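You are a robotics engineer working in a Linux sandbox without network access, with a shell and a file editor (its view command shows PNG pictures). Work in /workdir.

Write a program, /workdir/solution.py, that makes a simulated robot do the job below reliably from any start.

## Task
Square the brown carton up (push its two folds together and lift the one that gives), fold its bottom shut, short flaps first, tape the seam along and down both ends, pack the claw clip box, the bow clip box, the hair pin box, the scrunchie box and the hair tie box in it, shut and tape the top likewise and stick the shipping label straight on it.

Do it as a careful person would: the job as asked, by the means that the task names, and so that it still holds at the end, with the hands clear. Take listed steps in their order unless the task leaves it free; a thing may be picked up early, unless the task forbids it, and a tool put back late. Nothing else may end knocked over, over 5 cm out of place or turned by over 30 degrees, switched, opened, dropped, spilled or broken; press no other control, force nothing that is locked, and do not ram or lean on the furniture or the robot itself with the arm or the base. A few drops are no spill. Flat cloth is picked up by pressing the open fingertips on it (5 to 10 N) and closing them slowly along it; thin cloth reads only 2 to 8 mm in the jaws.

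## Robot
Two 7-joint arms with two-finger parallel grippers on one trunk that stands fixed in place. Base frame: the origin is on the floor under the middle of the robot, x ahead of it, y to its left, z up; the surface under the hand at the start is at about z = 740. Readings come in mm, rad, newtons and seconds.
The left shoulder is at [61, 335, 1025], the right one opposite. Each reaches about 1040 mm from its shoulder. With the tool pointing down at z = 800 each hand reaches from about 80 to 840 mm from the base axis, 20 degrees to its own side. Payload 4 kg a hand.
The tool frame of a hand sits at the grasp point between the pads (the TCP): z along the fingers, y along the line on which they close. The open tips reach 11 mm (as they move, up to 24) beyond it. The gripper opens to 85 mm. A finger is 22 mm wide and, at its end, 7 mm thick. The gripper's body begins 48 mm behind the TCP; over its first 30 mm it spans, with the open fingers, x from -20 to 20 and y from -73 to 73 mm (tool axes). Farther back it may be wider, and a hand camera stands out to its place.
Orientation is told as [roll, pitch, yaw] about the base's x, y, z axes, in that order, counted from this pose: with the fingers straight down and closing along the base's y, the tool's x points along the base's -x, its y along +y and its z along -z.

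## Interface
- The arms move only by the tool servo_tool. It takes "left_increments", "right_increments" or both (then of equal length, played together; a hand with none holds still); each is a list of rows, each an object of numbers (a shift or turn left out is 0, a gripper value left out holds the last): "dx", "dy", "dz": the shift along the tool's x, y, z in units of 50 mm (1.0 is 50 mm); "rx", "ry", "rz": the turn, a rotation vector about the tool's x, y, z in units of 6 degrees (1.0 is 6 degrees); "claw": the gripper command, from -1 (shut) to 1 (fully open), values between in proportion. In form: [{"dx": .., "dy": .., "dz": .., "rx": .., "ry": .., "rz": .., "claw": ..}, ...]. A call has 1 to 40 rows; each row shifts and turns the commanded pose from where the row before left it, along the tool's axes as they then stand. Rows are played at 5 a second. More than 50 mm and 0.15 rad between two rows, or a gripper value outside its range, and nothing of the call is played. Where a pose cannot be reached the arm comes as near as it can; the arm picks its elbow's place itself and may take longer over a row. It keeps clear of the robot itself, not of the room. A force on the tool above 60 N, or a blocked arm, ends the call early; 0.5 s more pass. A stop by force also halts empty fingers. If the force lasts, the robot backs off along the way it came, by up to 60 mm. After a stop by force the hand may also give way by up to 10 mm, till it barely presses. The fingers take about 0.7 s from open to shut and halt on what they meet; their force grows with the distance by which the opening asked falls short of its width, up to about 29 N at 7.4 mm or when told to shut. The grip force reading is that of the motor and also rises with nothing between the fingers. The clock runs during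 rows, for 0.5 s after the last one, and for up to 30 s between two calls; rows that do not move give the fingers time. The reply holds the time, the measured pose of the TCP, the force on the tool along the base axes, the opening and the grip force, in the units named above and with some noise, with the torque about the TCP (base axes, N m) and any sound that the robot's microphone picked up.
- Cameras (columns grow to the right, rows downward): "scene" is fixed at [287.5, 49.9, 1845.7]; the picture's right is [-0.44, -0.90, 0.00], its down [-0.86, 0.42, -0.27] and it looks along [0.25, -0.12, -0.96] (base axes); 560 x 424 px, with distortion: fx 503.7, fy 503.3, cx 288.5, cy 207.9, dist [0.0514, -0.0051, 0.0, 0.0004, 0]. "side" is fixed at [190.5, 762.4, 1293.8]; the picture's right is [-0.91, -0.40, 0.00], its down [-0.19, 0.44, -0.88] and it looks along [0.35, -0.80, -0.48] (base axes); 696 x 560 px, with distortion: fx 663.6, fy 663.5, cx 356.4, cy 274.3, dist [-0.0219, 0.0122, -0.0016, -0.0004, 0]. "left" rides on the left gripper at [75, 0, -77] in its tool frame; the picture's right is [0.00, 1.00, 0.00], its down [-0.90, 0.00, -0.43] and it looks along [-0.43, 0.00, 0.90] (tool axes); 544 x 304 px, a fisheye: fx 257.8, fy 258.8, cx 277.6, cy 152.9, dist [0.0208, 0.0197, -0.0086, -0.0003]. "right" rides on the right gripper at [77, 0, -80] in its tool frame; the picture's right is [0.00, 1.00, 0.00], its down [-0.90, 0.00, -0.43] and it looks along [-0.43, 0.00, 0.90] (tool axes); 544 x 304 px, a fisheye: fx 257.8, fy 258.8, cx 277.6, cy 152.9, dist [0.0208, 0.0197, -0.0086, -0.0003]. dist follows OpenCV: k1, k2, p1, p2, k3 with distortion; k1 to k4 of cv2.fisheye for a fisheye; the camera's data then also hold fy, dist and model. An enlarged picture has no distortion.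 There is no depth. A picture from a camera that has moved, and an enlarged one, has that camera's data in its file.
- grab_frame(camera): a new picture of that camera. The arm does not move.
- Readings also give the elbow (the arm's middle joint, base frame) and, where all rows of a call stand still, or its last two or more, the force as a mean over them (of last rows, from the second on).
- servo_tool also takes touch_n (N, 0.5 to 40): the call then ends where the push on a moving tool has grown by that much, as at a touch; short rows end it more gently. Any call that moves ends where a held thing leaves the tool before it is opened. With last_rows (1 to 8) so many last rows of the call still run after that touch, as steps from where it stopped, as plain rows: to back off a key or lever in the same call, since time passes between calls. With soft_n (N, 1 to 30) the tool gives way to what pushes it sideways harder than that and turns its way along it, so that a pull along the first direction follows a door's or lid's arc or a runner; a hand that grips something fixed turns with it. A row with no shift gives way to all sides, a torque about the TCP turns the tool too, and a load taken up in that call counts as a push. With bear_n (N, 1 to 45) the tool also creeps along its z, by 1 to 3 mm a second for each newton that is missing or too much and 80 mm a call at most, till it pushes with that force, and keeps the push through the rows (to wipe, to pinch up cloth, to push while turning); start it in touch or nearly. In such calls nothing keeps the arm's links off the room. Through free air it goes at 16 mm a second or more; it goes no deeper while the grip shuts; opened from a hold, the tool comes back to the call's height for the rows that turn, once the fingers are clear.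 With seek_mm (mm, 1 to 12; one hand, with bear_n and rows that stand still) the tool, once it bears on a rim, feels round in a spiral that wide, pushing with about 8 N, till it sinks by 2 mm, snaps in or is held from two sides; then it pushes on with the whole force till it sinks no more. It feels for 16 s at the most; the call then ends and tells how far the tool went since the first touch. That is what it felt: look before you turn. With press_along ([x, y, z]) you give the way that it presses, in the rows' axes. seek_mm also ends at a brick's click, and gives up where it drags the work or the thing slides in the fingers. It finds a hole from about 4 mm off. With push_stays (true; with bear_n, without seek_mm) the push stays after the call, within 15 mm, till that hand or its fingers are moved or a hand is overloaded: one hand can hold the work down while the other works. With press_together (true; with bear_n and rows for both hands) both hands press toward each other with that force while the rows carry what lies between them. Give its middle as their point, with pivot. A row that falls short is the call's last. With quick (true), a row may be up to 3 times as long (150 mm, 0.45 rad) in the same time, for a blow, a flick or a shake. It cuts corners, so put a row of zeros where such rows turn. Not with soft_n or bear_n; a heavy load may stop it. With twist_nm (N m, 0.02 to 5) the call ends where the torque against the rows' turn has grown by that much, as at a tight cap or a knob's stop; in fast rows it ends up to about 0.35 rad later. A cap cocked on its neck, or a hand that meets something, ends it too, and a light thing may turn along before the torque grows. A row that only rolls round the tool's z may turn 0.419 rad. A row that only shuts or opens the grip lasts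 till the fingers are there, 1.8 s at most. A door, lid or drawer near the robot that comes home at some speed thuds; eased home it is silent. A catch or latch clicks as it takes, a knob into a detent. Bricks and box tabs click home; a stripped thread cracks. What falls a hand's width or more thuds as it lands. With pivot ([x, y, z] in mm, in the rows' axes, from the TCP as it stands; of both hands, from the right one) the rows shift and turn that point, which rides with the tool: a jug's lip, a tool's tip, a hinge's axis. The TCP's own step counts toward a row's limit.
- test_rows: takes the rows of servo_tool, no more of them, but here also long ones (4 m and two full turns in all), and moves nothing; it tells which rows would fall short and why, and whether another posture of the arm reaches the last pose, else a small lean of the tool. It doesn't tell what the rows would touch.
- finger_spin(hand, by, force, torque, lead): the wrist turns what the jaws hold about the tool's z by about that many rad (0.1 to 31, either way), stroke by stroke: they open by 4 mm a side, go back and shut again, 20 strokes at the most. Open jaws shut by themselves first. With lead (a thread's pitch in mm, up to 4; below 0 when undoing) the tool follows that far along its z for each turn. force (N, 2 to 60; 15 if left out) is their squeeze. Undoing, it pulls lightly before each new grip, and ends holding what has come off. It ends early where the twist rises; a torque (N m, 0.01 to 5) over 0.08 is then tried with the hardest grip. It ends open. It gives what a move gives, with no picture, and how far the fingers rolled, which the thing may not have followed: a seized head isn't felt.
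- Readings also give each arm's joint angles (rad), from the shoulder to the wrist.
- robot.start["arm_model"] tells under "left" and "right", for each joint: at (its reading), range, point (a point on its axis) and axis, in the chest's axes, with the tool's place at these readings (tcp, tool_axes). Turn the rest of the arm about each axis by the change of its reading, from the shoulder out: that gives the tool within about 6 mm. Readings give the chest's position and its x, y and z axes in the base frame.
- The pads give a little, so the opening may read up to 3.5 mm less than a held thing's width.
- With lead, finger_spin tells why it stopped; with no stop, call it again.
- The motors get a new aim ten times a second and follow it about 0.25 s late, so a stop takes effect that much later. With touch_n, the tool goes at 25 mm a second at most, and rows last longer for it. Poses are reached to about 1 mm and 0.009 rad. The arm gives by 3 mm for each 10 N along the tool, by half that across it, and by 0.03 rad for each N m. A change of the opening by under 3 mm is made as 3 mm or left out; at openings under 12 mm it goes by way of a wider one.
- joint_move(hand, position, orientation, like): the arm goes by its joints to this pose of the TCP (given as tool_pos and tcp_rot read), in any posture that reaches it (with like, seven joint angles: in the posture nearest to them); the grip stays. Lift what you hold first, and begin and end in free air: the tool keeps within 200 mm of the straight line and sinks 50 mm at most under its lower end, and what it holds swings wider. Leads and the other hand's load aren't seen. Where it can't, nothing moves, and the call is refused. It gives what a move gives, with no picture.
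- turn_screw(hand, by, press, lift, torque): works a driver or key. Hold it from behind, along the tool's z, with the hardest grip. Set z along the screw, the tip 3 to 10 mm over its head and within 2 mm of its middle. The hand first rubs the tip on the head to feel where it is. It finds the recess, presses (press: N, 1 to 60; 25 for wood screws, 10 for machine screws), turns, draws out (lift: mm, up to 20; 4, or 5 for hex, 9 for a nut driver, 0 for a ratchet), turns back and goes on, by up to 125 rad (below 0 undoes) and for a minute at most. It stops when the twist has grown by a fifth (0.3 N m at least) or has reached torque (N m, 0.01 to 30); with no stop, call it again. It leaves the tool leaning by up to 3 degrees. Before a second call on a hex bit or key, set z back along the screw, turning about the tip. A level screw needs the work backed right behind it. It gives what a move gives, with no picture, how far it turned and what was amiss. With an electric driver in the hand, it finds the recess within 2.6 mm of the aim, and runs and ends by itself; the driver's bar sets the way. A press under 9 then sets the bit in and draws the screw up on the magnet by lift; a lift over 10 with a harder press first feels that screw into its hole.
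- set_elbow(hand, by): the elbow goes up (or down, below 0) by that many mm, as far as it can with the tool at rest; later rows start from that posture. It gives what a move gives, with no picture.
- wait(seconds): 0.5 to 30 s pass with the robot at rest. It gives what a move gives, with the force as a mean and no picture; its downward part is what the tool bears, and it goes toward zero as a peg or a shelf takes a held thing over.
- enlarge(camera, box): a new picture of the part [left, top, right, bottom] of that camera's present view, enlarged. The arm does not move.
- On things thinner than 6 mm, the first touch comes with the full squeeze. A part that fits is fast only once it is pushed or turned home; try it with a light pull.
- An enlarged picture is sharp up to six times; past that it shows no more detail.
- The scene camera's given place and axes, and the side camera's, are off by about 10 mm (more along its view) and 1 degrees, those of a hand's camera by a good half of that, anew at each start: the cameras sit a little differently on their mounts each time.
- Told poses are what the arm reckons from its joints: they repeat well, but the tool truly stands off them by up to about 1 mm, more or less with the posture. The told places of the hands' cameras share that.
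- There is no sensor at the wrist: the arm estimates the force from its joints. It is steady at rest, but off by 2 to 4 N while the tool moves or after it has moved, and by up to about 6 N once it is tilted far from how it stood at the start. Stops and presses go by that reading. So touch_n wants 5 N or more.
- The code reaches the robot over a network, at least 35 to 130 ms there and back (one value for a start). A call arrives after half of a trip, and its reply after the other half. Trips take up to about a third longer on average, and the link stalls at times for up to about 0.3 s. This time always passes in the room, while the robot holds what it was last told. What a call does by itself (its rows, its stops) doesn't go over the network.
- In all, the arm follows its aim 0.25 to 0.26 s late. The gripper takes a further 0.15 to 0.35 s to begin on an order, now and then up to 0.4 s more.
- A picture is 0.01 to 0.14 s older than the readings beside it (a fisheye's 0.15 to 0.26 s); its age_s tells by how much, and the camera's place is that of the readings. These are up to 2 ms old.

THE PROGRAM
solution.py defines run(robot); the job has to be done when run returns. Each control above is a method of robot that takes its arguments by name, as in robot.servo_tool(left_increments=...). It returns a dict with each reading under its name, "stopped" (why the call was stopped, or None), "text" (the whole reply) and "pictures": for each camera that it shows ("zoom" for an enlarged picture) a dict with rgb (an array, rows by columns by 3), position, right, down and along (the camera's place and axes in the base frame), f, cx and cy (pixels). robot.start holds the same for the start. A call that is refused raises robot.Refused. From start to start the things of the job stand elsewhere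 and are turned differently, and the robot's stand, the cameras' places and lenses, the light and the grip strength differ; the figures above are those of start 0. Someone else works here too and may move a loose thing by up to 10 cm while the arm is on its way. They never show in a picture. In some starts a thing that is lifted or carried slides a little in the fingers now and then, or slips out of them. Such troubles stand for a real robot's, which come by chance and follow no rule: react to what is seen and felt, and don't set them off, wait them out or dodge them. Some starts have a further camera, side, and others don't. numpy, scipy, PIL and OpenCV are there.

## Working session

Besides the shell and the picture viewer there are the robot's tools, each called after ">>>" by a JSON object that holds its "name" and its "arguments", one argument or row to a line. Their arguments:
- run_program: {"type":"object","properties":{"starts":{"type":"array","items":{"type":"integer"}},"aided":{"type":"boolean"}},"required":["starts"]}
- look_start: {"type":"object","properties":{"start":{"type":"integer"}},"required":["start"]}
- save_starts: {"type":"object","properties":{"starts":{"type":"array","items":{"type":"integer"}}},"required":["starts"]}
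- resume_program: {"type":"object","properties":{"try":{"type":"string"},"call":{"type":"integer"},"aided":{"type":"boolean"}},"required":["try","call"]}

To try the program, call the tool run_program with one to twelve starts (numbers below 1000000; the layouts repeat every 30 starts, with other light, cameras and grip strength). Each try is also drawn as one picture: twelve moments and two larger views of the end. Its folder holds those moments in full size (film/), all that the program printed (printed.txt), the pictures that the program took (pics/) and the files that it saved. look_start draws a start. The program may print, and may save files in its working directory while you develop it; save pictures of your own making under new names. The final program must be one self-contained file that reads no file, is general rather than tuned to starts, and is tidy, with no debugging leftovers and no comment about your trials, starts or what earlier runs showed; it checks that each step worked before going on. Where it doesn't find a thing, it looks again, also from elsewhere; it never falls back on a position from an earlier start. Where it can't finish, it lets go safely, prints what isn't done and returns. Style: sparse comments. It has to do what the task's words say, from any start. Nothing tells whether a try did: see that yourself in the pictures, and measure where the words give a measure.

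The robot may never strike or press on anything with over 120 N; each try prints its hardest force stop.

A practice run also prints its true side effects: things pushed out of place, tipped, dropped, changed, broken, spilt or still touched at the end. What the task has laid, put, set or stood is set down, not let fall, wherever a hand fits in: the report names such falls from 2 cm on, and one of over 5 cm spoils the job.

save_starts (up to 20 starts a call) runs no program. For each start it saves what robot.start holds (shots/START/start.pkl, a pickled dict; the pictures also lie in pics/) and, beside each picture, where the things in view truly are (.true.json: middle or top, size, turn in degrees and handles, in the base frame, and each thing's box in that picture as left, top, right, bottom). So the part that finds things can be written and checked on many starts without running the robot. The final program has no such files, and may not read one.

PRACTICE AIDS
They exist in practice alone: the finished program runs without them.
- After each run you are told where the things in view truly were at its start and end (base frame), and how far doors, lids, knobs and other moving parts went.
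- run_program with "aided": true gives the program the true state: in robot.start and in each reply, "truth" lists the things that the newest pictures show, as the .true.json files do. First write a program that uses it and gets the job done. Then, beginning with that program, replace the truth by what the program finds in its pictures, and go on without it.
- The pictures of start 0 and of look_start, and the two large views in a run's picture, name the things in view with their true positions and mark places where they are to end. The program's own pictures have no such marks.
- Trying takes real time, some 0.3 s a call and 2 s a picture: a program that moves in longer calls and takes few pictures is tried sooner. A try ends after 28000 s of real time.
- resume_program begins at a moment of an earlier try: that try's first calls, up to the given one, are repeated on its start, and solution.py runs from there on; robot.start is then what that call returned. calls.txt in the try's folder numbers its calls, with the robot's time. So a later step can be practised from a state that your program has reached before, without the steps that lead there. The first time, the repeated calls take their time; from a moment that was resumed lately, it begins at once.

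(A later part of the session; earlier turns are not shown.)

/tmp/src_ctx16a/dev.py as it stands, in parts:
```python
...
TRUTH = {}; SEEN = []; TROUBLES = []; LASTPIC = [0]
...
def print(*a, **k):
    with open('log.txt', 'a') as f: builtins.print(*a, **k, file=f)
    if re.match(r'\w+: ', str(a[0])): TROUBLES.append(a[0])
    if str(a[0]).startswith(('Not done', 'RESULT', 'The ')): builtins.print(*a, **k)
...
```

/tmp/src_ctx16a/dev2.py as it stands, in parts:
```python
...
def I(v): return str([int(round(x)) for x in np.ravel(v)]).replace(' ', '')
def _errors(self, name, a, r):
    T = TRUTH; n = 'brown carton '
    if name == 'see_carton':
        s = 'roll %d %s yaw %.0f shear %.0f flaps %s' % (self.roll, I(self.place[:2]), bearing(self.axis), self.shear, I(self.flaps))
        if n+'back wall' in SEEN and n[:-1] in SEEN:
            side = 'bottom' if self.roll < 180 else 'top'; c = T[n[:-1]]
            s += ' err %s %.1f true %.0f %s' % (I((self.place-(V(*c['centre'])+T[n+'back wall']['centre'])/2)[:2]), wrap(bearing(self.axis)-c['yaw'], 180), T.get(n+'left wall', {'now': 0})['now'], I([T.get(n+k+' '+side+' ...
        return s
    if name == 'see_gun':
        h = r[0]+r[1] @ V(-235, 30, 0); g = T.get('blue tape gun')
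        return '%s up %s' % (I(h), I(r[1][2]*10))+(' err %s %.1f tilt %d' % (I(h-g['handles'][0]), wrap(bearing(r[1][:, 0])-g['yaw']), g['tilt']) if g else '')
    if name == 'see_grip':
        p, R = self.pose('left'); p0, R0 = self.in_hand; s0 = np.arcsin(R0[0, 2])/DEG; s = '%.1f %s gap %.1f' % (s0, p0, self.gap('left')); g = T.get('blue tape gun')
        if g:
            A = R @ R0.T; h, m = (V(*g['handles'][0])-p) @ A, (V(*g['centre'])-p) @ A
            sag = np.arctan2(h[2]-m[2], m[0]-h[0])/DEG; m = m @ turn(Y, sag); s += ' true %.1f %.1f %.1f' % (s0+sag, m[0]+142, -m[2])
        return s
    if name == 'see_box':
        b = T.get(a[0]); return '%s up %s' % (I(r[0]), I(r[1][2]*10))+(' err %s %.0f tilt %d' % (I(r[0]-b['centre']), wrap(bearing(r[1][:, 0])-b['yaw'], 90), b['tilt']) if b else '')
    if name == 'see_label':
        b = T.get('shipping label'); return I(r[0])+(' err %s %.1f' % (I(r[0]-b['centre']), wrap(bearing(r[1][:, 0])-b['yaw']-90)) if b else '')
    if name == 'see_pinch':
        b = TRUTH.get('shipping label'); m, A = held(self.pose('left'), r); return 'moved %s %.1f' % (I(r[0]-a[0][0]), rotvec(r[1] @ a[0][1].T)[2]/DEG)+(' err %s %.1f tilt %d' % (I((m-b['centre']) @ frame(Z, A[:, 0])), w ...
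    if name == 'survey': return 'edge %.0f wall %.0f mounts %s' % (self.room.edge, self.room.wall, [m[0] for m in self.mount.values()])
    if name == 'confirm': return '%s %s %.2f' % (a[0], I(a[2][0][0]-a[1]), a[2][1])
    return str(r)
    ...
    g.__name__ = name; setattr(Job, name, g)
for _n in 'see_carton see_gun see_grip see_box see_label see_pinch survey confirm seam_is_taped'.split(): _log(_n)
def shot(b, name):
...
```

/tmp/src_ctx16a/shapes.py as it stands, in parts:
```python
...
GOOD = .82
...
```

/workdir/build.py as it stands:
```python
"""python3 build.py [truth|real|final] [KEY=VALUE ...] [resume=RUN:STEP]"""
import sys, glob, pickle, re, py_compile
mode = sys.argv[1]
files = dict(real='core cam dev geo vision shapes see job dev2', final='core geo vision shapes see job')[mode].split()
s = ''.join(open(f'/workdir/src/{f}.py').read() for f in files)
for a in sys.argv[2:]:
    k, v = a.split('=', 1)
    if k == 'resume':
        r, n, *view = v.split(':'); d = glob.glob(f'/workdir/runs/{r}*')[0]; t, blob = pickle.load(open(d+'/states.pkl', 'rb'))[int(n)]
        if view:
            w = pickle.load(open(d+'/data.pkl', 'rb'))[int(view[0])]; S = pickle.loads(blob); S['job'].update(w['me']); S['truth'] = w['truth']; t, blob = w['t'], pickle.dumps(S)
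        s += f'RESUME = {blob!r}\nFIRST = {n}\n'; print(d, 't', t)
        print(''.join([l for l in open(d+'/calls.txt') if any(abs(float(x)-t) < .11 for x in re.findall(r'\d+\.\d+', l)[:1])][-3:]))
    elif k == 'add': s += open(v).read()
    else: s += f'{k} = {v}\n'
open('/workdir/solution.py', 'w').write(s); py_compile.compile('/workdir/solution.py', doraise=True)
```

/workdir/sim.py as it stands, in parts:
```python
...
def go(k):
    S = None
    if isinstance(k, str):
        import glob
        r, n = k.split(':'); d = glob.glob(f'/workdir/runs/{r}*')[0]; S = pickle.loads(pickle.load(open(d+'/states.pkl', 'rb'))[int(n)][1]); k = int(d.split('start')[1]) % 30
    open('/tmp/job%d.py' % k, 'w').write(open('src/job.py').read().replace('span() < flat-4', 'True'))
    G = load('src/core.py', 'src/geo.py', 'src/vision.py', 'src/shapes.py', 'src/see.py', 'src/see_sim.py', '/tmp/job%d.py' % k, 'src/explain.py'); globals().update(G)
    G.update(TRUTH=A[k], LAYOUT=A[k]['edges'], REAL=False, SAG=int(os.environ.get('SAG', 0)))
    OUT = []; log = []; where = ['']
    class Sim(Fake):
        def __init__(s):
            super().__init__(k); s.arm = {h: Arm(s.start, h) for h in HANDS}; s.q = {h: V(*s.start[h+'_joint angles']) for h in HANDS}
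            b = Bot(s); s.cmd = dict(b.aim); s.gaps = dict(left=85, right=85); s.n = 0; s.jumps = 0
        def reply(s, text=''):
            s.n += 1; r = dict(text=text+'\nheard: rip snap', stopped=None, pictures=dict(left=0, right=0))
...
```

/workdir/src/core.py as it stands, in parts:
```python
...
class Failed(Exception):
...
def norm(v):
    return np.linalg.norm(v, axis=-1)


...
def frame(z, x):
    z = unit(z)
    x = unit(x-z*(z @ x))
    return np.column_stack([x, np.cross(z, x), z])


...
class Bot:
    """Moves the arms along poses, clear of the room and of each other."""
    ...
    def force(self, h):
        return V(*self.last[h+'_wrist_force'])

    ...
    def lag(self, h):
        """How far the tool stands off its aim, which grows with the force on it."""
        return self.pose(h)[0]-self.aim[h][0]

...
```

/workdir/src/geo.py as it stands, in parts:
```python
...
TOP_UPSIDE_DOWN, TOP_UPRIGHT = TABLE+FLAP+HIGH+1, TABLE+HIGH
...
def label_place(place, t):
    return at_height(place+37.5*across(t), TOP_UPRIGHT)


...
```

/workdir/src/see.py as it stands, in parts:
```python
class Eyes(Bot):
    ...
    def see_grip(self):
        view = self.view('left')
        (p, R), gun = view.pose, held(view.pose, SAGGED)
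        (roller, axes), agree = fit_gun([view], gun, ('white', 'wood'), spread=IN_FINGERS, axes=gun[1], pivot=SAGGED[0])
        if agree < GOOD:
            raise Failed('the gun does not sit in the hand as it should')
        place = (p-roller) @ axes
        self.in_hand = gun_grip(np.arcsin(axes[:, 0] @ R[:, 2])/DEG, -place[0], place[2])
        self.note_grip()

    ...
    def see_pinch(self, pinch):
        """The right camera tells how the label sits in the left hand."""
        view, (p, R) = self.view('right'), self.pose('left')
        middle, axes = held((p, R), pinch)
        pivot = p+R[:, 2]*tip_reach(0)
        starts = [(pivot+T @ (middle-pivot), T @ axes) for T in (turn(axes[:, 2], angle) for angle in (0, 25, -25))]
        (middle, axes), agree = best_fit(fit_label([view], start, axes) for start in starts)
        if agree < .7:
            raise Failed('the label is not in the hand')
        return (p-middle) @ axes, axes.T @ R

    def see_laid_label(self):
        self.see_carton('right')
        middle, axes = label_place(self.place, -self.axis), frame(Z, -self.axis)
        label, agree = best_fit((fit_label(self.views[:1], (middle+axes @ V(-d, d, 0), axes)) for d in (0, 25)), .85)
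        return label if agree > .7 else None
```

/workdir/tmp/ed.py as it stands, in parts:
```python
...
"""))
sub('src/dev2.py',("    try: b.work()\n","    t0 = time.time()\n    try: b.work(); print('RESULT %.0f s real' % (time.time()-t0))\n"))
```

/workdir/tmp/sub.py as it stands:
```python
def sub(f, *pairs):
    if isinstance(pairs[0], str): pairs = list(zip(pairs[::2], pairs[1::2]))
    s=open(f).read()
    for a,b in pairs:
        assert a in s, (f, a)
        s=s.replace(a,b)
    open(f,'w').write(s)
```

```bash
cd /workdir && grep -v " jm " runs/098*/log.txt | cut -c1-190
```

```text
RESYNC right [ 1.5 -0.9  6.4]
#16 stick the label on t=1520
    see_carton @0 roll 270 [499,-98] yaw -127 shear 89 flaps [90,90,90,90] err [1,-2] 0.5 true 88 [93,90,89,89] [96]
    true_up l [-0.3  1.4  1.6] [ 0.6 -0.5  0. ]
    see_label @1 [596,380,815] err [0,-1,0] 0.0 [96]
    confirm label [-1,1,0] 0.96
take_label t=1566 l[-1,-1,1] r[0,1,2] btf=89 ftf=89 rbf=90 rtf=90 rw=88 | c[561,-141,787] y-127 t90
    see_pinch @3 moved [-3,-2,0] 1.8 err [3,0,6] -1.4 tilt 35 [97]
    confirm carton [3,-1,0] 0.87
    lab 1 go l [-1.3  0.4 15. ] 16 True L [1,0,0] [ 0.1 -0.5  0.5] 0.5 R [0,0,0] [-0.3  0.  -0.8] 
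    lab 2 go r [-1.3  0.4 16. ] 16 True L [0,0,0] [ 0.3 -0.3  0.6] 0.5 R [-1,0,0] [-0.4  0.2  0.3] 
    lab 3 go r [-1.3  0.4 16. ] 16 True L [0,0,0] [ 0.4 -0.3  0.6] 0.5 R [-1,0,0] [ 0.4  0.3 -0.3] 
    lab 4 go r [-1.3  0.4 16. ] 16 True L [0,0,0] [ 0.4 -0.3  0.6] 0.5 R [-2,0,2] [ 0.1  0.1 -0. ] 
    lab 5 grip l [-3.5  0.  12. ] 12 True L [0,0,0] [ 0.4 -0.3  0.6] 14.0 R [-2,0,2] [ 0.2  0.2 -0.2] 
    lab 6 go l [-31.4  19.2  18. ] 21 True L [0,0,0] [ 0.3 -0.2  1.3] 14.0 R [-2,0,2] [ 0.2  0.2 -0.2] 
    lab 7 go l [-49.2  24.7  86. ] 63 True L [0,1,0] [ 0.7 -0.   0.7] 14.0 R [-2,0,2] [ 0.2  0.2 -0.2] 
    lab 8 go r [-49.2  24.7  86. ] 64 True L [0,1,0] [ 0.5 -0.1  0.2] 14.0 R [-1,0,1] [ 0.4  0.1 -0.9] 
    see_carton @5 roll 270 [499,-98] yaw -127 shear 88 flaps [90,90,90,90] err [1,-2] 0.0 true 88 [93,90,89,89] [97]
    see_laid_label @5 None [97,64]
stick_label t=1611 l[-2,-1,0] r[0,0,3] bbf=90 btf=89 bw=92 ftf=89 ltf=93 lw=88 rtf=90 rw=88 | c[561,-141,787] y-127 t90
stick_label: the label is not on the carton
    true_up r [-0.9 -0.3  1.9] [-0.2 -0.2 -0.4]
    see_pinch @6 moved [-2,-2,0] 7.3 err [4,0,6] -3.2 tilt 35 [98]
    stage left margin 3
    see_pinch @7 moved [0,0,0] -0.3 err [4,-1,6] -0.5 tilt 35 [97]
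    confirm carton [3,0,0] 0.87
    lab 9 go l [-0.9  0.9 15. ] 16 True L [0,0,0] [ 0.4 -0.1 -0.3] 0.5 R [0,0,0] [-0.7 -0.1 -0.6] 
    lab 10 go r [-0.9  0.9 15. ] 16 True L [0,1,0] [ 0.4 -0.1 -0. ] 0.5 R [1,1,1] [-0.5  0.9 -1. ] 
    lab 11 go r [-0.9  0.9 15. ] 24 True L [1,0,-1] [ 0.7 -0.2 -0.1] 0.5 R [-4,1,14] [-0.4 -0.5  6. ] 
    lab 12 go r [-1.7  0.3 15. ] 24 True L [0,0,0] [ 0.4 -0.1 -0. ] 0.5 R [-1,0,12] [ 0.4 -1.3  6.3] 
    lab 13 grip l [-0.9  0.9 13. ] 6 True L [0,1,0] [ 0.4 -0.1 -0. ] 14.0 R [-1,0,11] [ 0.4 -1.3  5.8] 
    lab 14 go l [-4.5  0.7  3. ] 6 True L [1,0,0] [-0.2  0.2  0.3] 14.0 R [-1,0,11] [ 0.4 -1.3  5.8] 
    lab 15 go l [-4.5  0.7  3. ] 6 True L [1,2,-1] [ 0.2  0.5 -0. ] 14.0 R [-1,0,11] [ 0.4 -1.3  5.8] 
    lab 16 go r [-4.5  0.7  1. ] 1 True L [1,2,0] [ 0.3  0.5 -0. ] 14.0 R [0,2,2] [-1.  -0.2 -0.8] 
    see_carton @9 roll 270 [499,-99] yaw -127 shear 88 flaps [90,90,90,90] err [1,-2] 0.1 true 88 [93,90,89,89] [92]
    see_laid_label @9 (array([466.1, -79.9, 835. ]), array([[ 0.6, -0.8,  0. ],
       [ 0.8,  0.6, -0. ],
       [ 0. ,  0. ,  1. ]])) [92,97]
    see_carton @10 roll 270 [499,-98] yaw -127 shear 88 flaps [90,90,90,90] err [1,-2] 0.0 true 88 [93,90,89,89] [91]
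    see_laid_label @10 (array([466. , -80.1, 835. ]), array([[ 0.6, -0.8,  0. ],
       [ 0.8,  0.6, -0. ],
       [-0. ,  0. ,  1. ]])) [91,98]
stick_label t=1715 l[-1,-1,-1] r[1,1,1] bbf=90 btf=89 bw=92 ftf=89 ltf=93 lw=88 rtf=90 rw=88 | c[561,-141,787] y-127 t90
#17 clear the hands t=1715
RESULT 236 s real, 1 troubles: stick_label: the label is not on the carton
```

```bash
cd /workdir; grep -n "^GOOD\|GOOD =" src/*.py | head -3; grep -h see_pinch runs/0[6-9]*/log.txt | grep -o "\[[0-9,]*\]$" | tr -d '[]' | awk -F, '{m=0; for(i=1;i<=NF;i++) if($i>m) m=$i; print m}' | sort -n | uniq -c | tr '\n' ';'; cat > tmp/e.py <<'EOF'
from sub import sub
sub('src/see.py', "return label if agree > .7 else None", "return label if agree > GOOD else None")
sub('src/see.py', """        if agree < .7:
            raise Failed('the label is not in the hand')""", """        if agree < GOOD:
            raise Failed('the label is not in the hand')""")
sub('src/dev2.py', "    if name == 'survey'", "    if name == 'see_laid_label':\n        b = TRUTH.get('shipping label'); return 'none' if not r else 'off %s' % I((r[0]-label_place(self.place, -self.axis)) @ frame(Z, -self.axis))+(' err %s' % I(r[0]-b['centre']) if b else '')\n    if name == 'survey'", "see_pinch survey confirm", "see_pinch see_laid_label survey confirm")
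EOF
PYTHONPATH=tmp python3 tmp/e.py; cat > exp/lb4.py <<'EOF'
_tu = Bot.true_up
def _dev_tu(self, h):
    a = self.lag(h); _tu(self, h)
    if norm(a) > 1.8: print('    true_up', h[0], I(a), I(self.lag(h)), [f.name for f in traceback.extract_stack() if not f.name.startswith(('_', 'stage')) and f.name != 'g'][-1])
Bot.true_up = _dev_tu
_go3 = Bot.go
def _go4(self, h, *a, **k):
    r = _go3(self, h, *a, **k)
    if sys._getframe(1).f_code.co_name in ('lay_label', 'stick_label') and h == 'right' and self.aim[h][0][2] < TOP_UPRIGHT+22: print('    dab %.1f %.0f' % (self.lag(h)[2], self.force(h)[2]))
    if sys._getframe(1).f_code.co_name == 'run_tape' and k.get('step', 9) == 3.5: print('    first end lag', self.lag(h))
    return r
Bot.go = _go4
EOF
python3 build.py real add=exp/lb4.py
```

```text
src/shapes.py:9:GOOD = .82
      2 90;      1 91;      2 93;      2 94;      1 95;      4 96;     40 97;      3 98;
```

>>> {"name": "run_program", "arguments": {
  "starts": [375,376,377,380,382,383,384,386],
  "aided": true
}}

```text
start 375: the program ran to its end; ended at 1643 s after 842 calls; force stops 0; side effects: none; picture: runs/099_start375/film.png
truly, at the start (base frame, mm): brown carton middle [444.0, -99.0, 742.0], turned -100.0 degrees; claw clip box middle [323.0, -484.0, 761.0], turned 43.0 degrees; brown carton inside top [405.0, -92.0, 818.0], turned -100.0 degrees; bow clip box middle [399.0, -421.0, 757.0], turned 38.0 degrees; hair pin box middle [364.0, -538.0, 754.0], turned 39.0 degrees; scrunchie box middle [471.0, -497.0, 761.0], turned 45.0 degrees; hair tie box middle [407.0, -585.0, 758.0], turned 42.0 degrees; shipping label middle [437.0, 361.0, 815.0], turned -93.0 degrees; white order tray middle [402.0, -503.0, 747.0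], turned 41.0 degrees; brown carton left wall middle [449.0, -69.0, 748.0], turned to 2.0 degrees (shut 90.0, open 0.0); brown carton left top flap middle [528.0, -82.0, 748.0], turned to 0.0 degrees (shut 90.0, open 0.0); brown carton left bottom flap middle [371.0, -56.0, 748.0], turned to 0.0 degrees (shut 90.0, open 0.0); brown carton front top flap middle [527.0, -113.0, 742.0], turned to 0.0 degrees (shut 90.0, open 0.0); brown carton front bottom flap middle [362.0, -85.0, 742.0], turned to 0.0 degrees (shut 90.0, open 0.0); carton leaflet middle [714.0, -112.0, 873.0], turned -94.0 degrees; brown carton back wall middle [420.0, -247.0, 751.0], turned to 178.0 degrees (shut 90.0, open 0.0)
truly, at the end (base frame, mm): brown carton middle [547.0, -153.0, 787.0], turned -121.0 degrees; claw clip box middle [504.0, -131.0, 761.0], turned 150.0 degrees; brown carton inside top [481.0, -114.0, 748.0], turned -121.0 degrees; bow clip box middle [506.0, -131.0, 790.0], turned 150.0 degrees; hair pin box middle [444.0, -96.0, 757.0], turned -120.0 degrees; scrunchie box middle [443.0, -95.0, 784.0], turned 60.0 degrees; hair tie box middle [487.0, -121.0, 817.0], turned 149.0 degrees; shipping label middle [445.0, -102.0, 835.0], turned -31.0 degrees; label feeder middle [471.0, 360.0, 793.0], turned -93.0 degrees; brown carton right top flap middle [444.0, -175.0, 828.0], turned to 92.1 degrees (shut 90.0, open 0.0); blue tape gun middle [425.0, 203.0, 769.0], turned 9.0 degrees; brown carton right wall middle [425.0, -208.0, 787.0], turned to 88.0 degrees (shut 90.0, open 0.0); white order tray middle [402.0, -503.0, 747.0], turned 41.0 degrees; brown carton front top flap middle [514.0, -133.0, 833.0], turned to 90.1 degrees (shut 90.0, open 0.0); brown carton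 back top flap middle [445.0, -99.0, 833.0], turned to 90.1 degrees (shut 90.0, open 0.0); brown carton right bottom flap middle [444.0, -175.0, 745.0], turned to 89.7 degrees (shut 90.0, open 0.0)
truly, parts that move: brown carton left wall turns from 90 (shut) to 0 (open) degrees: 2 at the start, 2 to 90.6 on the way, 88 at the end; brown carton left top flap turns from 90 (shut) to 0 (open) degrees: 0 at the start, 0 to 151.9 on the way, 92 at the end; brown carton left bottom flap turns from 90 (shut) to 0 (open) degrees: 0 at the start, 0 to 152.8 on the way, 89.7 at the end; brown carton front top flap turns from 90 (shut) to 0 (open) degrees: 0 at the start, -58.8 to 90.2 on the way, 90.1 at the end; brown carton front bottom flap turns from 90 (shut) to 0 (open) degrees: 0 at the start, 0 to 90.2 on the way, 90 at the end; brown carton back wall turns from 90 (shut) to 0 (open) degrees: 178 at the start, 47.6 to 178 on the way, 92 at the end; brown carton right wall turns from 90 (shut) to 0 (open) degrees: 2 at the start, 2 to 132.4 on the way, 88 at the end; brown carton back top flap turns from 90 (shut) to 0 (open) degrees: 0 at the start, -54.7 to 90.1 on the way, 90.1 at the end
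RESULT 1529 s real, 0 troubles:

start 376: the program ran to its end; ended at 1655 s after 811 calls; force stops 0; side effects: none; picture: runs/099_start376/film.png
truly, at the start (base frame, mm): brown carton middle [525.0, 92.0, 742.0], turned -81.0 degrees; claw clip box middle [407.0, -312.0, 761.0], turned 13.0 degrees; brown carton inside top [486.0, 85.0, 818.0], turned -81.0 degrees; bow clip box middle [503.0, -295.0, 757.0], turned 8.0 degrees; hair pin box middle [416.0, -380.0, 754.0], turned 9.0 degrees; scrunchie box middle [529.0, -396.0, 761.0], turned 15.0 degrees; hair tie box middle [430.0, -442.0, 758.0], turned 12.0 degrees; shipping label middle [555.0, 476.0, 815.0], turned -110.0 degrees; brown carton left bottom flap middle [441.0, 109.0, 748.0], turned to 0.0 degrees (shut 90.0, open 0.0); brown carton left wall middle [520.0, 121.0, 748.0], turned to 2.0 degrees (shut 90.0, open 0.0); brown carton front bottom flap middle [442.0, 78.0, 742.0], turned to 0.0 degrees (shut 90.0, open 0.0); white order tray middle [466.0, -368.0, 747.0], turned 11.0 degrees; blue tape gun middle [500.0, 301.0, 769.0], turned -1.0 degrees; brown carton left top flap middle [599.0, 134.0, 748.0], turned to 0.0 degrees (shut 90.0, open 0.0); brown carton back bottom flap middle [466.0, -70.0, 751.0], turned to 0.0 degrees (shut 90.0, open 0.0); brown carton front top flap middle [608.0, 105.0, 742.0], turned to 0.0 degrees (shut 90.0, open 0.0)
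truly, at the end (base frame, mm): brown carton middle [544.0, -70.0, 788.0], turned -140.0 degrees; claw clip box middle [511.0, -36.0, 761.0], turned 130.0 degrees; brown carton inside top [495.0, -11.0, 748.0], turned -140.0 degrees; bow clip box middle [509.0, -35.0, 790.0], turned 130.0 degrees; hair pin box middle [466.0, 19.0, 757.0], turned 40.0 degrees; scrunchie box middle [464.0, 21.0, 784.0], turned 40.0 degrees; hair tie box middle [493.0, -16.0, 817.0], turned 130.0 degrees; shipping label middle [464.0, 13.0, 835.0], turned -49.0 degrees; blue tape gun middle [497.0, 299.0, 769.0], turned 0.0 degrees; white order tray middle [466.0, -368.0, 747.0], turned 11.0 degrees; label feeder middle [587.0, 464.0, 793.0], turned -110.0 degrees; brown carton back top flap middle [466.0, 16.0, 833.0], turned to 90.1 degrees (shut 90.0, open 0.0); brown carton left top flap middle [546.0, 31.0, 829.0], turned to 89.8 degrees (shut 90.0, open 0.0); brown carton right top flap middle [439.0, -56.0, 827.0], turned to 93.3 degrees (shut 90.0, open 0.0); brown carton back wall middle [442.0, 45.0, 787.0], turned to 91.9 degrees (shut 90.0, open 0.0); brown carton right wall middle [411.0, -81.0, 787.0], turned to 88.1 degrees (shut 90.0, open 0.0)
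truly, parts that move: brown carton left bottom flap turns from 90 (shut) to 0 (open) degrees: 0 at the start, 0 to 144 on the way, 89.7 at the end; brown carton left wall turns from 90 (shut) to 0 (open) degrees: 2 at the start, 2 to 90.6 on the way, 88.1 at the end; brown carton front bottom flap turns from 90 (shut) to 0 (open) degrees: 0 at the start, 0 to 90.4 on the way, 89.9 at the end; brown carton left top flap turns from 90 (shut) to 0 (open) degrees: 0 at the start, 0 to 147.7 on the way, 89.8 at the end; brown carton back bottom flap turns from 90 (shut) to 0 (open) degrees: 0 at the start, 0 to 90.3 on the way, 89.9 at the end; brown carton front top flap turns from 90 (shut) to 0 (open) degrees: 0 at the start, -49.8 to 90.2 on the way, 90.1 at the end; brown carton back wall turns from 90 (shut) to 0 (open) degrees: 178 at the start, 48 to 178 on the way, 91.9 at the end; brown carton back top flap turns from 90 (shut) to 0 (open) degrees: 0 at the start, -58.5 to 90.3 on the way, 90.1 at the end
RESULT 1499 s real, 0 troubles:

start 377: the program ran to its end; ended at 1583 s after 793 calls; force stops 0; side effects: none; picture: runs/099_start377/film.png
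truly, at the start (base frame, mm): brown carton middle [470.0, 12.0, 742.0], turned -84.0 degrees; claw clip box middle [603.0, -484.0, 761.0], turned 164.0 degrees; brown carton inside top [430.0, 9.0, 818.0], turned -84.0 degrees; bow clip box middle [510.0, -451.0, 757.0], turned 159.0 degrees; hair pin box middle [628.0, -420.0, 754.0], turned 160.0 degrees; scrunchie box middle [537.0, -351.0, 761.0], turned 166.0 degrees; hair tie box middle [646.0, -359.0, 758.0], turned 163.0 degrees; shipping label middle [484.0, 403.0, 815.0], turned -94.0 degrees; white order tray middle [578.0, -406.0, 747.0], turned 162.0 degrees; brown carton left wall middle [467.0, 42.0, 748.0], turned to 2.0 degrees (shut 90.0, open 0.0); brown carton back wall middle [484.0, -137.0, 751.0], turned to 178.0 degrees (shut 90.0, open 0.0); brown carton left bottom flap middle [387.0, 35.0, 748.0], turned to 0.0 degrees (shut 90.0, open 0.0); brown carton back bottom flap middle [401.0, -145.0, 751.0], turned to 0.0 degrees (shut 90.0, open 0.0); brown carton left top flap middle [546.0, 50.0, 748.0], turned to 0.0 degrees (shut 90.0, open 0.0); brown carton back top flap middle [568.0, -129.0, 751.0], turned to 0.0 degrees (shut 90.0, open 0.0); brown carton front bottom flap middle [386.0, 4.0, 742.0], turned to 0.0 degrees (shut 90.0, open 0.0)
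truly, at the end (base frame, mm): brown carton middle [556.0, -115.0, 788.0], turned -133.0 degrees; claw clip box middle [519.0, -84.0, 761.0], turned -43.0 degrees; brown carton inside top [499.0, -63.0, 748.0], turned -133.0 degrees; bow clip box middle [518.0, -86.0, 790.0], turned -43.0 degrees; hair pin box middle [469.0, -38.0, 757.0], turned 47.0 degrees; scrunchie box middle [468.0, -37.0, 784.0], turned 47.0 degrees; hair tie box middle [503.0, -70.0, 817.0], turned -44.0 degrees; shipping label middle [469.0, -44.0, 835.0], turned -42.0 degrees; label feeder middle [518.0, 401.0, 793.0], turned -94.0 degrees; blue tape gun middle [493.0, 237.0, 769.0], turned 5.0 degrees; white order tray middle [580.0, -402.0, 747.0], turned 162.0 degrees; brown carton right top flap middle [449.0, -114.0, 829.0], turned to 90.7 degrees (shut 90.0, open 0.0); brown carton right wall middle [425.0, -143.0, 787.0], turned to 87.5 degrees (shut 90.0, open 0.0); brown carton front top flap middle [528.0, -89.0, 833.0], turned to 90.1 degrees (shut 90.0, open 0.0)
truly, parts that move: brown carton left wall turns from 90 (shut) to 0 (open) degrees: 2 at the start, 2 to 91.2 on the way, 87.5 at the end; brown carton back wall turns from 90 (shut) to 0 (open) degrees: 178 at the start, 47.4 to 178 on the way, 92.5 at the end; brown carton left bottom flap turns from 90 (shut) to 0 (open) degrees: 0 at the start, 0 to 151.3 on the way, 89.7 at the end; brown carton back bottom flap turns from 90 (shut) to 0 (open) degrees: 0 at the start, 0 to 90.4 on the way, 90 at the end; brown carton left top flap turns from 90 (shut) to 0 (open) degrees: 0 at the start, 0 to 151.4 on the way, 91.7 at the end; brown carton back top flap turns from 90 (shut) to 0 (open) degrees: 0 at the start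, -56.9 to 90.3 on the way, 90.2 at the end; brown carton front bottom flap turns from 90 (shut) to 0 (open) degrees: 0 at the start, 0 to 90.4 on the way, 90 at the end; brown carton front top flap turns from 90 (shut) to 0 (open) degrees: 0 at the start, -56.5 to 90.2 on the way, 90.1 at the end
RESULT 1438 s real, 0 troubles:

start 380: the program ran to its end; ended at 1660 s after 844 calls; force stops 0; side effects: none; picture: runs/099_start380/film.png
truly, at the start (base frame, mm): brown carton middle [600.0, -110.0, 742.0], turned -93.0 degrees; claw clip box middle [552.0, -574.0, 761.0], turned 111.0 degrees; brown carton inside top [561.0, -108.0, 818.0], turned -93.0 degrees; bow clip box middle [522.0, -480.0, 757.0], turned 106.0 degrees; hair pin box middle [618.0, -555.0, 754.0], turned 107.0 degrees; scrunchie box middle [619.0, -441.0, 761.0], turned 113.0 degrees; hair tie box middle [678.0, -533.0, 758.0], turned 110.0 degrees; shipping label middle [632.0, 326.0, 815.0], turned -64.0 degrees; brown carton left bottom flap middle [522.0, -76.0, 748.0], turned to 0.0 degrees (shut 90.0, open 0.0); brown carton front bottom flap middle [516.0, -106.0, 742.0], turned to 0.0 degrees (shut 90.0, open 0.0); brown carton left wall middle [602.0, -80.0, 748.0], turned to 2.0 degrees (shut 90.0, open 0.0); blue tape gun middle [617.0, 186.0, 769.0], turned 0.0 degrees; white order tray middle [599.0, -507.0, 747.0], turned 109.0 degrees; brown carton right bottom flap middle [512.0, -286.0, 744.0], turned to -0.0 degrees (shut 90.0, open 0.0); brown carton left top flap middle [681.0, -84.0, 748.0], turned to 0.0 degrees (shut 90.0, open 0.0); brown carton back bottom flap middle [510.0, -256.0, 751.0], turned to 0.0 degrees (shut 90.0, open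 0.0)
truly, at the end (base frame, mm): brown carton middle [577.0, -133.0, 787.0], turned -128.0 degrees; claw clip box middle [538.0, -104.0, 761.0], turned 141.0 degrees; brown carton inside top [517.0, -85.0, 748.0], turned -128.0 degrees; bow clip box middle [539.0, -104.0, 790.0], turned 142.0 degrees; hair pin box middle [485.0, -62.0, 757.0], turned 52.0 degrees; scrunchie box middle [482.0, -59.0, 784.0], turned 142.0 degrees; hair tie box middle [519.0, -89.0, 817.0], turned 141.0 degrees; shipping label middle [486.0, -68.0, 835.0], turned -38.0 degrees; brown carton right top flap middle [473.0, -139.0, 828.0], turned to 92.5 degrees (shut 90.0, open 0.0); brown carton right wall middle [450.0, -170.0, 787.0], turned to 88.8 degrees (shut 90.0, open 0.0); label feeder middle [663.0, 341.0, 793.0], turned -64.0 degrees; brown carton front top flap middle [547.0, -109.0, 833.0], turned to 90.0 degrees (shut 90.0, open 0.0); white order tray middle [604.0, -508.0, 747.0], turned 107.0 degrees; blue tape gun middle [612.0, 186.0, 769.0], turned 0.0 degrees; brown carton back top flap middle [485.0, -63.0, 833.0], turned to 89.8 degrees (shut 90.0, open 0.0); brown carton right bottom flap middle [473.0, -139.0, 745.0], turned to 89.7 degrees (shut 90.0, open 0.0)
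truly, parts that move: brown carton left bottom flap turns from 90 (shut) to 0 (open) degrees: 0 at the start, 0 to 142.5 on the way, 89.7 at the end; brown carton front bottom flap turns from 90 (shut) to 0 (open) degrees: 0 at the start, 0 to 90.1 on the way, 90 at the end; brown carton left wall turns from 90 (shut) to 0 (open) degrees: 2 at the start, 2 to 90.8 on the way, 88.8 at the end; brown carton right bottom flap turns from 90 (shut) to 0 (open) degrees: -0 at the start, -0 to 158.2 on the way, 89.7 at the end; brown carton left top flap turns from 90 (shut) to 0 (open) degrees: 0 at the start, 0 to 153 on the way, 92.7 at the end; brown carton back bottom flap turns from 90 (shut) to 0 (open) degrees: 0 at the start, 0 to 90.3 on the way, 90 at the end; brown carton front top flap turns from 90 (shut) to 0 (open) degrees: 0 at the start, -59.2 to 90.1 on the way, 90 at the end; brown carton back wall turns from 90 (shut) to 0 (open) degrees: 178 at the start, 47.9 to 178 on the way, 91.2 at the end
RESULT 1549 s real, 3 troubles: tape_seam: the left arm has no clear way; tape_seam: the left arm has no clear way; stick_label: the left arm has no clear way

start 382: the program ran to its end; ended at 1789 s after 906 calls; force stops 0; side effects: none; picture: runs/099_start382/film.png
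truly, at the start (base frame, mm): brown carton middle [523.0, -22.0, 742.0], turned -88.0 degrees; claw clip box middle [409.0, -442.0, 761.0], turned 86.0 degrees; brown carton inside top [483.0, -24.0, 818.0], turned -88.0 degrees; bow clip box middle [421.0, -345.0, 757.0], turned 81.0 degrees; hair pin box middle [476.0, -453.0, 754.0], turned 82.0 degrees; scrunchie box middle [525.0, -349.0, 761.0], turned 88.0 degrees; hair tie box middle [540.0, -457.0, 758.0], turned 85.0 degrees; shipping label middle [577.0, 378.0, 815.0], turned -125.0 degrees; white order tray middle [480.0, -401.0, 747.0], turned 84.0 degrees; brown carton right wall middle [529.0, -203.0, 744.0], turned to 2.0 degrees (shut 90.0, open 0.0); brown carton right top flap middle [609.0, -200.0, 744.0], turned to -0.0 degrees (shut 90.0, open 0.0); brown carton back wall middle [528.0, -172.0, 751.0], turned to 178.0 degrees (shut 90.0, open 0.0); brown carton back top flap middle [612.0, -169.0, 751.0], turned to 0.0 degrees (shut 90.0, open 0.0); brown carton right bottom flap middle [449.0, -205.0, 744.0], turned to -0.0 degrees (shut 90.0, open 0.0); brown carton left wall middle [522.0, 8.0, 748.0], turned to 2.0 degrees (shut 90.0, open 0.0); brown carton left top flap middle [602.0, 10.0, 748.0], turned to 0.0 degrees (shut 90.0, open 0.0)
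truly, at the end (base frame, mm): brown carton middle [541.0, -130.0, 788.0], turned -133.0 degrees; claw clip box middle [503.0, -102.0, 761.0], turned 138.0 degrees; brown carton inside top [485.0, -78.0, 748.0], turned -133.0 degrees; bow clip box middle [505.0, -102.0, 790.0], turned 138.0 degrees; hair pin box middle [451.0, -54.0, 757.0], turned 47.0 degrees; scrunchie box middle [451.0, -51.0, 784.0], turned 137.0 degrees; hair tie box middle [486.0, -84.0, 817.0], turned 138.0 degrees; shipping label middle [453.0, -59.0, 835.0], turned -40.0 degrees; white order tray middle [480.0, -401.0, 747.0], turned 84.0 degrees; label feeder middle [605.0, 359.0, 793.0], turned -125.0 degrees; blue tape gun middle [520.0, 185.0, 769.0], turned -7.0 degrees; brown carton right top flap middle [435.0, -130.0, 827.0], turned to 92.7 degrees (shut 90.0, open 0.0); brown carton right wall middle [410.0, -159.0, 787.0], turned to 87.5 degrees (shut 90.0, open 0.0); brown carton front top flap middle [513.0, -104.0, 833.0], turned to 90.1 degrees (shut 90.0, open 0.0); brown carton back top flap middle [452.0, -56.0, 833.0], turned to 90.1 degrees (shut 90.0, open 0.0)
truly, parts that move: brown carton right wall turns from 90 (shut) to 0 (open) degrees: 2 at the start, 2 to 132.2 on the way, 87.5 at the end; brown carton right top flap turns from 90 (shut) to 0 (open) degrees: -0 at the start, -0 to 152.9 on the way, 92.7 at the end; brown carton back wall turns from 90 (shut) to 0 (open) degrees: 178 at the start, 47.8 to 178 on the way, 92.5 at the end; brown carton back top flap turns from 90 (shut) to 0 (open) degrees: 0 at the start, -57.5 to 90.2 on the way, 90.1 at the end; brown carton right bottom flap turns from 90 (shut) to 0 (open) degrees: -0 at the start, -0 to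 153.1 on the way, 89.7 at the end; brown carton left wall turns from 90 (shut) to 0 (open) degrees: 2 at the start, 2 to 90.4 on the way, 87.5 at the end; brown carton left top flap turns from 90 (shut) to 0 (open) degrees: 0 at the start, 0 to 150.9 on the way, 91.4 at the end; brown carton left bottom flap turns from 90 (shut) to 0 (open) degrees: 0 at the start, 0 to 150.4 on the way, 89.7 at the end
RESULT 1573 s real, 3 troubles: square_up: a finger met something beside the fold; square_up: a finger met something beside the fold; square_up: a finger met something beside the fold

start 383: the program ran to its end; ended at 1618 s after 796 calls; force stops 0; side effects: none; picture: runs/099_start383/film.png
truly, at the start (base frame, mm): brown carton middle [500.0, -21.0, 742.0], turned -98.0 degrees; claw clip box middle [611.0, -551.0, 761.0], turned -174.0 degrees; brown carton inside top [461.0, -16.0, 818.0], turned -98.0 degrees; bow clip box middle [513.0, -557.0, 757.0], turned -179.0 degrees; hair pin box middle [610.0, -483.0, 754.0], turned -178.0 degrees; scrunchie box middle [500.0, -453.0, 761.0], turned -172.0 degrees; hair tie box middle [604.0, -420.0, 758.0], turned -175.0 degrees; shipping label middle [552.0, 383.0, 815.0], turned -122.0 degrees; white order tray middle [558.0, -489.0, 747.0], turned -176.0 degrees; brown carton left bottom flap middle [425.0, 19.0, 748.0], turned to 0.0 degrees (shut 90.0, open 0.0); brown carton front bottom flap middle [417.0, -10.0, 742.0], turned to 0.0 degrees (shut 90.0, open 0.0); brown carton left wall middle [504.0, 9.0, 748.0], turned to 2.0 degrees (shut 90.0, open 0.0); brown carton back bottom flap middle [397.0, -159.0, 751.0], turned to 0.0 degrees (shut 90.0, open 0.0); brown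 carton back wall middle [480.0, -170.0, 751.0], turned to 178.0 degrees (shut 90.0, open 0.0); brown carton right bottom flap middle [397.0, -189.0, 744.0], turned to -0.0 degrees (shut 90.0, open 0.0); brown carton left top flap middle [584.0, -2.0, 748.0], turned to 0.0 degrees (shut 90.0, open 0.0)
truly, at the end (base frame, mm): brown carton middle [547.0, -167.0, 788.0], turned -121.0 degrees; claw clip box middle [503.0, -144.0, 761.0], turned -31.0 degrees; brown carton inside top [481.0, -127.0, 748.0], turned -121.0 degrees; bow clip box middle [504.0, -145.0, 790.0], turned -31.0 degrees; hair pin box middle [445.0, -111.0, 757.0], turned 59.0 degrees; scrunchie box middle [443.0, -106.0, 784.0], turned -122.0 degrees; hair tie box middle [484.0, -133.0, 817.0], turned -32.0 degrees; shipping label middle [446.0, -113.0, 835.0], turned -31.0 degrees; brown carton right top flap middle [443.0, -188.0, 827.0], turned to 93.4 degrees (shut 90.0, open 0.0); label feeder middle [581.0, 365.0, 793.0], turned -122.0 degrees; brown carton right wall middle [424.0, -221.0, 787.0], turned to 88.1 degrees (shut 90.0, open 0.0); brown carton front top flap middle [514.0, -147.0, 833.0], turned to 90.1 degrees (shut 90.0, open 0.0); blue tape gun middle [529.0, 183.0, 769.0], turned -2.0 degrees; white order tray middle [560.0, -486.0, 747.0], turned -177.0 degrees; brown carton back top flap middle [446.0, -111.0, 833.0], turned to 90.2 degrees (shut 90.0, open 0.0); brown carton right bottom flap middle [443.0, -187.0, 746.0], turned to 89.7 degrees (shut 90.0, open 0.0)
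truly, parts that move: brown carton left bottom flap turns from 90 (shut) to 0 (open) degrees: 0 at the start, 0 to 148.2 on the way, 89.7 at the end; brown carton front bottom flap turns from 90 (shut) to 0 (open) degrees: 0 at the start, 0 to 90.3 on the way, 90 at the end; brown carton left wall turns from 90 (shut) to 0 (open) degrees: 2 at the start, 2 to 90.5 on the way, 88.1 at the end; brown carton back bottom flap turns from 90 (shut) to 0 (open) degrees: 0 at the start, 0 to 90.3 on the way, 89.9 at the end; brown carton back wall turns from 90 (shut) to 0 (open) degrees: 178 at the start, 47.6 to 178 on the way, 91.9 at the end; brown carton right bottom flap turns from 90 (shut) to 0 (open) degrees: -0 at the start, -0 to 155.2 on the way, 89.7 at the end; brown carton left top flap turns from 90 (shut) to 0 (open) degrees: 0 at the start, 0 to 149.4 on the way, 90.4 at the end; brown carton front top flap turns from 90 (shut) to 0 (open) degrees: 0 at the start, -60.4 to 90.3 on the way, 90.1 at the end
RESULT 1485 s real, 0 troubles:

start 384: the program ran to its end; ended at 1645 s after 808 calls; force stops 0; side effects: none; picture: runs/099_start384/film.png
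truly, at the start (base frame, mm): brown carton middle [476.0, 91.0, 742.0], turned -109.0 degrees; claw clip box middle [589.0, -376.0, 761.0], turned -166.0 degrees; brown carton inside top [438.0, 104.0, 818.0], turned -109.0 degrees; bow clip box middle [493.0, -395.0, 757.0], turned -171.0 degrees; hair pin box middle [579.0, -309.0, 754.0], turned -170.0 degrees; scrunchie box middle [465.0, -295.0, 761.0], turned -164.0 degrees; hair tie box middle [563.0, -247.0, 758.0], turned -167.0 degrees; shipping label middle [541.0, 519.0, 815.0], turned -108.0 degrees; white order tray middle [528.0, -322.0, 747.0], turned -168.0 degrees; brown carton left wall middle [486.0, 120.0, 748.0], turned to 2.0 degrees (shut 90.0, open 0.0); brown carton left bottom flap middle [410.0, 146.0, 748.0], turned to 0.0 degrees (shut 90.0, open 0.0); brown carton right top flap middle [491.0, -105.0, 744.0], turned to -0.0 degrees (shut 90.0, open 0.0); brown carton front bottom flap middle [397.0, 119.0, 742.0], turned to 0.0 degrees (shut 90.0, open 0.0); brown carton back top flap middle [505.0, -78.0, 751.0], turned to 0.0 degrees (shut 90.0, open 0.0); brown carton left top flap middle [561.0, 93.0, 748.0], turned to 0.0 degrees (shut 90.0, open 0.0); brown carton front top flap middle [555.0, 63.0, 742.0], turned to 0.0 degrees (shut 90.0, open 0.0)
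truly, at the end (base frame, mm): brown carton middle [551.0, -38.0, 787.0], turned -136.0 degrees; claw clip box middle [513.0, -7.0, 761.0], turned -46.0 degrees; brown carton inside top [497.0, 17.0, 748.0], turned -136.0 degrees; bow clip box middle [518.0, -9.0, 790.0], turned -46.0 degrees; hair pin box middle [471.0, 39.0, 757.0], turned 44.0 degrees; scrunchie box middle [464.0, 47.0, 784.0], turned -136.0 degrees; hair tie box middle [499.0, 9.0, 817.0], turned -46.0 degrees; shipping label middle [470.0, 40.0, 835.0], turned -44.0 degrees; blue tape gun middle [532.0, 341.0, 769.0], turned -1.0 degrees; white order tray middle [529.0, -319.0, 747.0], turned -168.0 degrees; brown carton back top flap middle [467.0, 42.0, 833.0], turned to 89.9 degrees (shut 90.0, open 0.0); label feeder middle [573.0, 509.0, 793.0], turned -108.0 degrees; brown carton left top flap middle [546.0, 63.0, 828.0], turned to 91.6 degrees (shut 90.0, open 0.0); brown carton right top flap middle [446.0, -32.0, 828.0], turned to 91.6 degrees (shut 90.0, open 0.0); brown carton back wall middle [441.0, 69.0, 787.0], turned to 91.6 degrees (shut 90.0, open 0.0); brown carton right wall middle [419.0, -59.0, 787.0], turned to 88.4 degrees (shut 90.0, open 0.0)
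truly, parts that move: brown carton left wall turns from 90 (shut) to 0 (open) degrees: 2 at the start, 2 to 90.7 on the way, 88.4 at the end; brown carton left bottom flap turns from 90 (shut) to 0 (open) degrees: 0 at the start, 0 to 161 on the way, 89.7 at the end; brown carton right top flap turns from 90 (shut) to 0 (open) degrees: -0 at the start, -0 to 151.1 on the way, 91.6 at the end; brown carton front bottom flap turns from 90 (shut) to 0 (open) degrees: 0 at the start, 0 to 90.2 on the way, 90 at the end; brown carton back top flap turns from 90 (shut) to 0 (open) degrees: 0 at the start, -60.1 to 90 on the way, 89.9 at the end; brown carton left top flap turns from 90 (shut) to 0 (open) degrees: 0 at the start, 0 to 151.2 on the way, 91.6 at the end; brown carton front top flap turns from 90 (shut) to 0 (open) degrees: 0 at the start, -54.1 to 90.1 on the way, 90 at the end; brown carton back wall turns from 90 (shut) to 0 (open) degrees: 178 at the start, 47.9 to 178 on the way, 91.6 at the end
RESULT 1460 s real, 0 troubles:

start 386: the program ran to its end; ended at 1696 s after 843 calls; force stops 0; side effects: none; picture: runs/099_start386/film.png
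truly, at the start (base frame, mm): brown carton middle [562.0, -38.0, 742.0], turned -87.0 degrees; claw clip box middle [416.0, -522.0, 761.0], turned 56.0 degrees; brown carton inside top [522.0, -40.0, 818.0], turned -87.0 degrees; bow clip box middle [474.0, -444.0, 757.0], turned 51.0 degrees; hair pin box middle [469.0, -565.0, 754.0], turned 52.0 degrees; scrunchie box middle [562.0, -500.0, 761.0], turned 58.0 degrees; hair tie box middle [522.0, -601.0, 758.0], turned 55.0 degrees; shipping label middle [607.0, 346.0, 815.0], turned -74.0 degrees; brown carton left bottom flap middle [480.0, -13.0, 748.0], turned to 0.0 degrees (shut 90.0, open 0.0); brown carton front bottom flap middle [478.0, -43.0, 742.0], turned to 0.0 degrees (shut 90.0, open 0.0); brown carton left wall middle [560.0, -8.0, 748.0], turned to 2.0 degrees (shut 90.0, open 0.0); blue tape gun middle [524.0, 205.0, 769.0], turned 1.0 degrees; brown carton left top flap middle [640.0, -3.0, 748.0], turned to 0.0 degrees (shut 90.0, open 0.0); brown carton front top flap middle [646.0, -33.0, 742.0], turned to 0.0 degrees (shut 90.0, open 0.0); brown carton back bottom flap middle [487.0, -193.0, 751.0], turned to 0.0 degrees (shut 90.0, open 0.0); brown carton back wall middle [571.0, -188.0, 751.0], turned to 178.0 degrees (shut 90.0, open 0.0)
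truly, at the end (base frame, mm): brown carton middle [559.0, -162.0, 787.0], turned -124.0 degrees; claw clip box middle [515.0, -138.0, 761.0], turned 145.0 degrees; brown carton inside top [496.0, -118.0, 748.0], turned -124.0 degrees; bow clip box middle [520.0, -136.0, 790.0], turned 146.0 degrees; hair pin box middle [469.0, -96.0, 756.0], turned -125.0 degrees; scrunchie box middle [456.0, -95.0, 782.0], turned -35.0 degrees; hair tie box middle [503.0, -124.0, 817.0], turned 145.0 degrees; shipping label middle [465.0, -106.0, 835.0], turned -34.0 degrees; brown carton right top flap middle [454.0, -177.0, 829.0], turned to 90.4 degrees (shut 90.0, open 0.0); brown carton right wall middle [434.0, -209.0, 787.0], turned to 87.7 degrees (shut 90.0, open 0.0); blue tape gun middle [526.0, 206.0, 769.0], turned 2.0 degrees; brown carton front top flap middle [528.0, -140.0, 833.0], turned to 89.9 degrees (shut 90.0, open 0.0); white order tray middle [497.0, -522.0, 747.0], turned 54.0 degrees; label feeder middle [639.0, 355.0, 793.0], turned -74.0 degrees; brown carton back top flap middle [461.0, -102.0, 833.0], turned to 89.9 degrees (shut 90.0, open 0.0); brown carton left top flap middle [534.0, -65.0, 829.0], turned to 90.8 degrees (shut 90.0, open 0.0)
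truly, parts that move: brown carton left bottom flap turns from 90 (shut) to 0 (open) degrees: 0 at the start, 0 to 147.4 on the way, 89.7 at the end; brown carton front bottom flap turns from 90 (shut) to 0 (open) degrees: 0 at the start, 0 to 90.3 on the way, 90 at the end; brown carton left wall turns from 90 (shut) to 0 (open) degrees: 2 at the start, 2 to 92.1 on the way, 87.7 at the end; brown carton left top flap turns from 90 (shut) to 0 (open) degrees: 0 at the start, 0 to 149.9 on the way, 90.8 at the end; brown carton front top flap turns from 90 (shut) to 0 (open) degrees: 0 at the start, -57.5 to 89.9 on the way, 89.9 at the end; brown carton back bottom flap turns from 90 (shut) to 0 (open) degrees: 0 at the start, 0 to 90.3 on the way, 90 at the end; brown carton back wall turns from 90 (shut) to 0 (open) degrees: 178 at the start, 47.9 to 178 on the way, 92.3 at the end; brown carton back top flap turns from 90 (shut) to 0 (open) degrees: 0 at the start, -57.8 to 89.9 on the way, 89.9 at the end
RESULT 1563 s real, 0 troubles:
```

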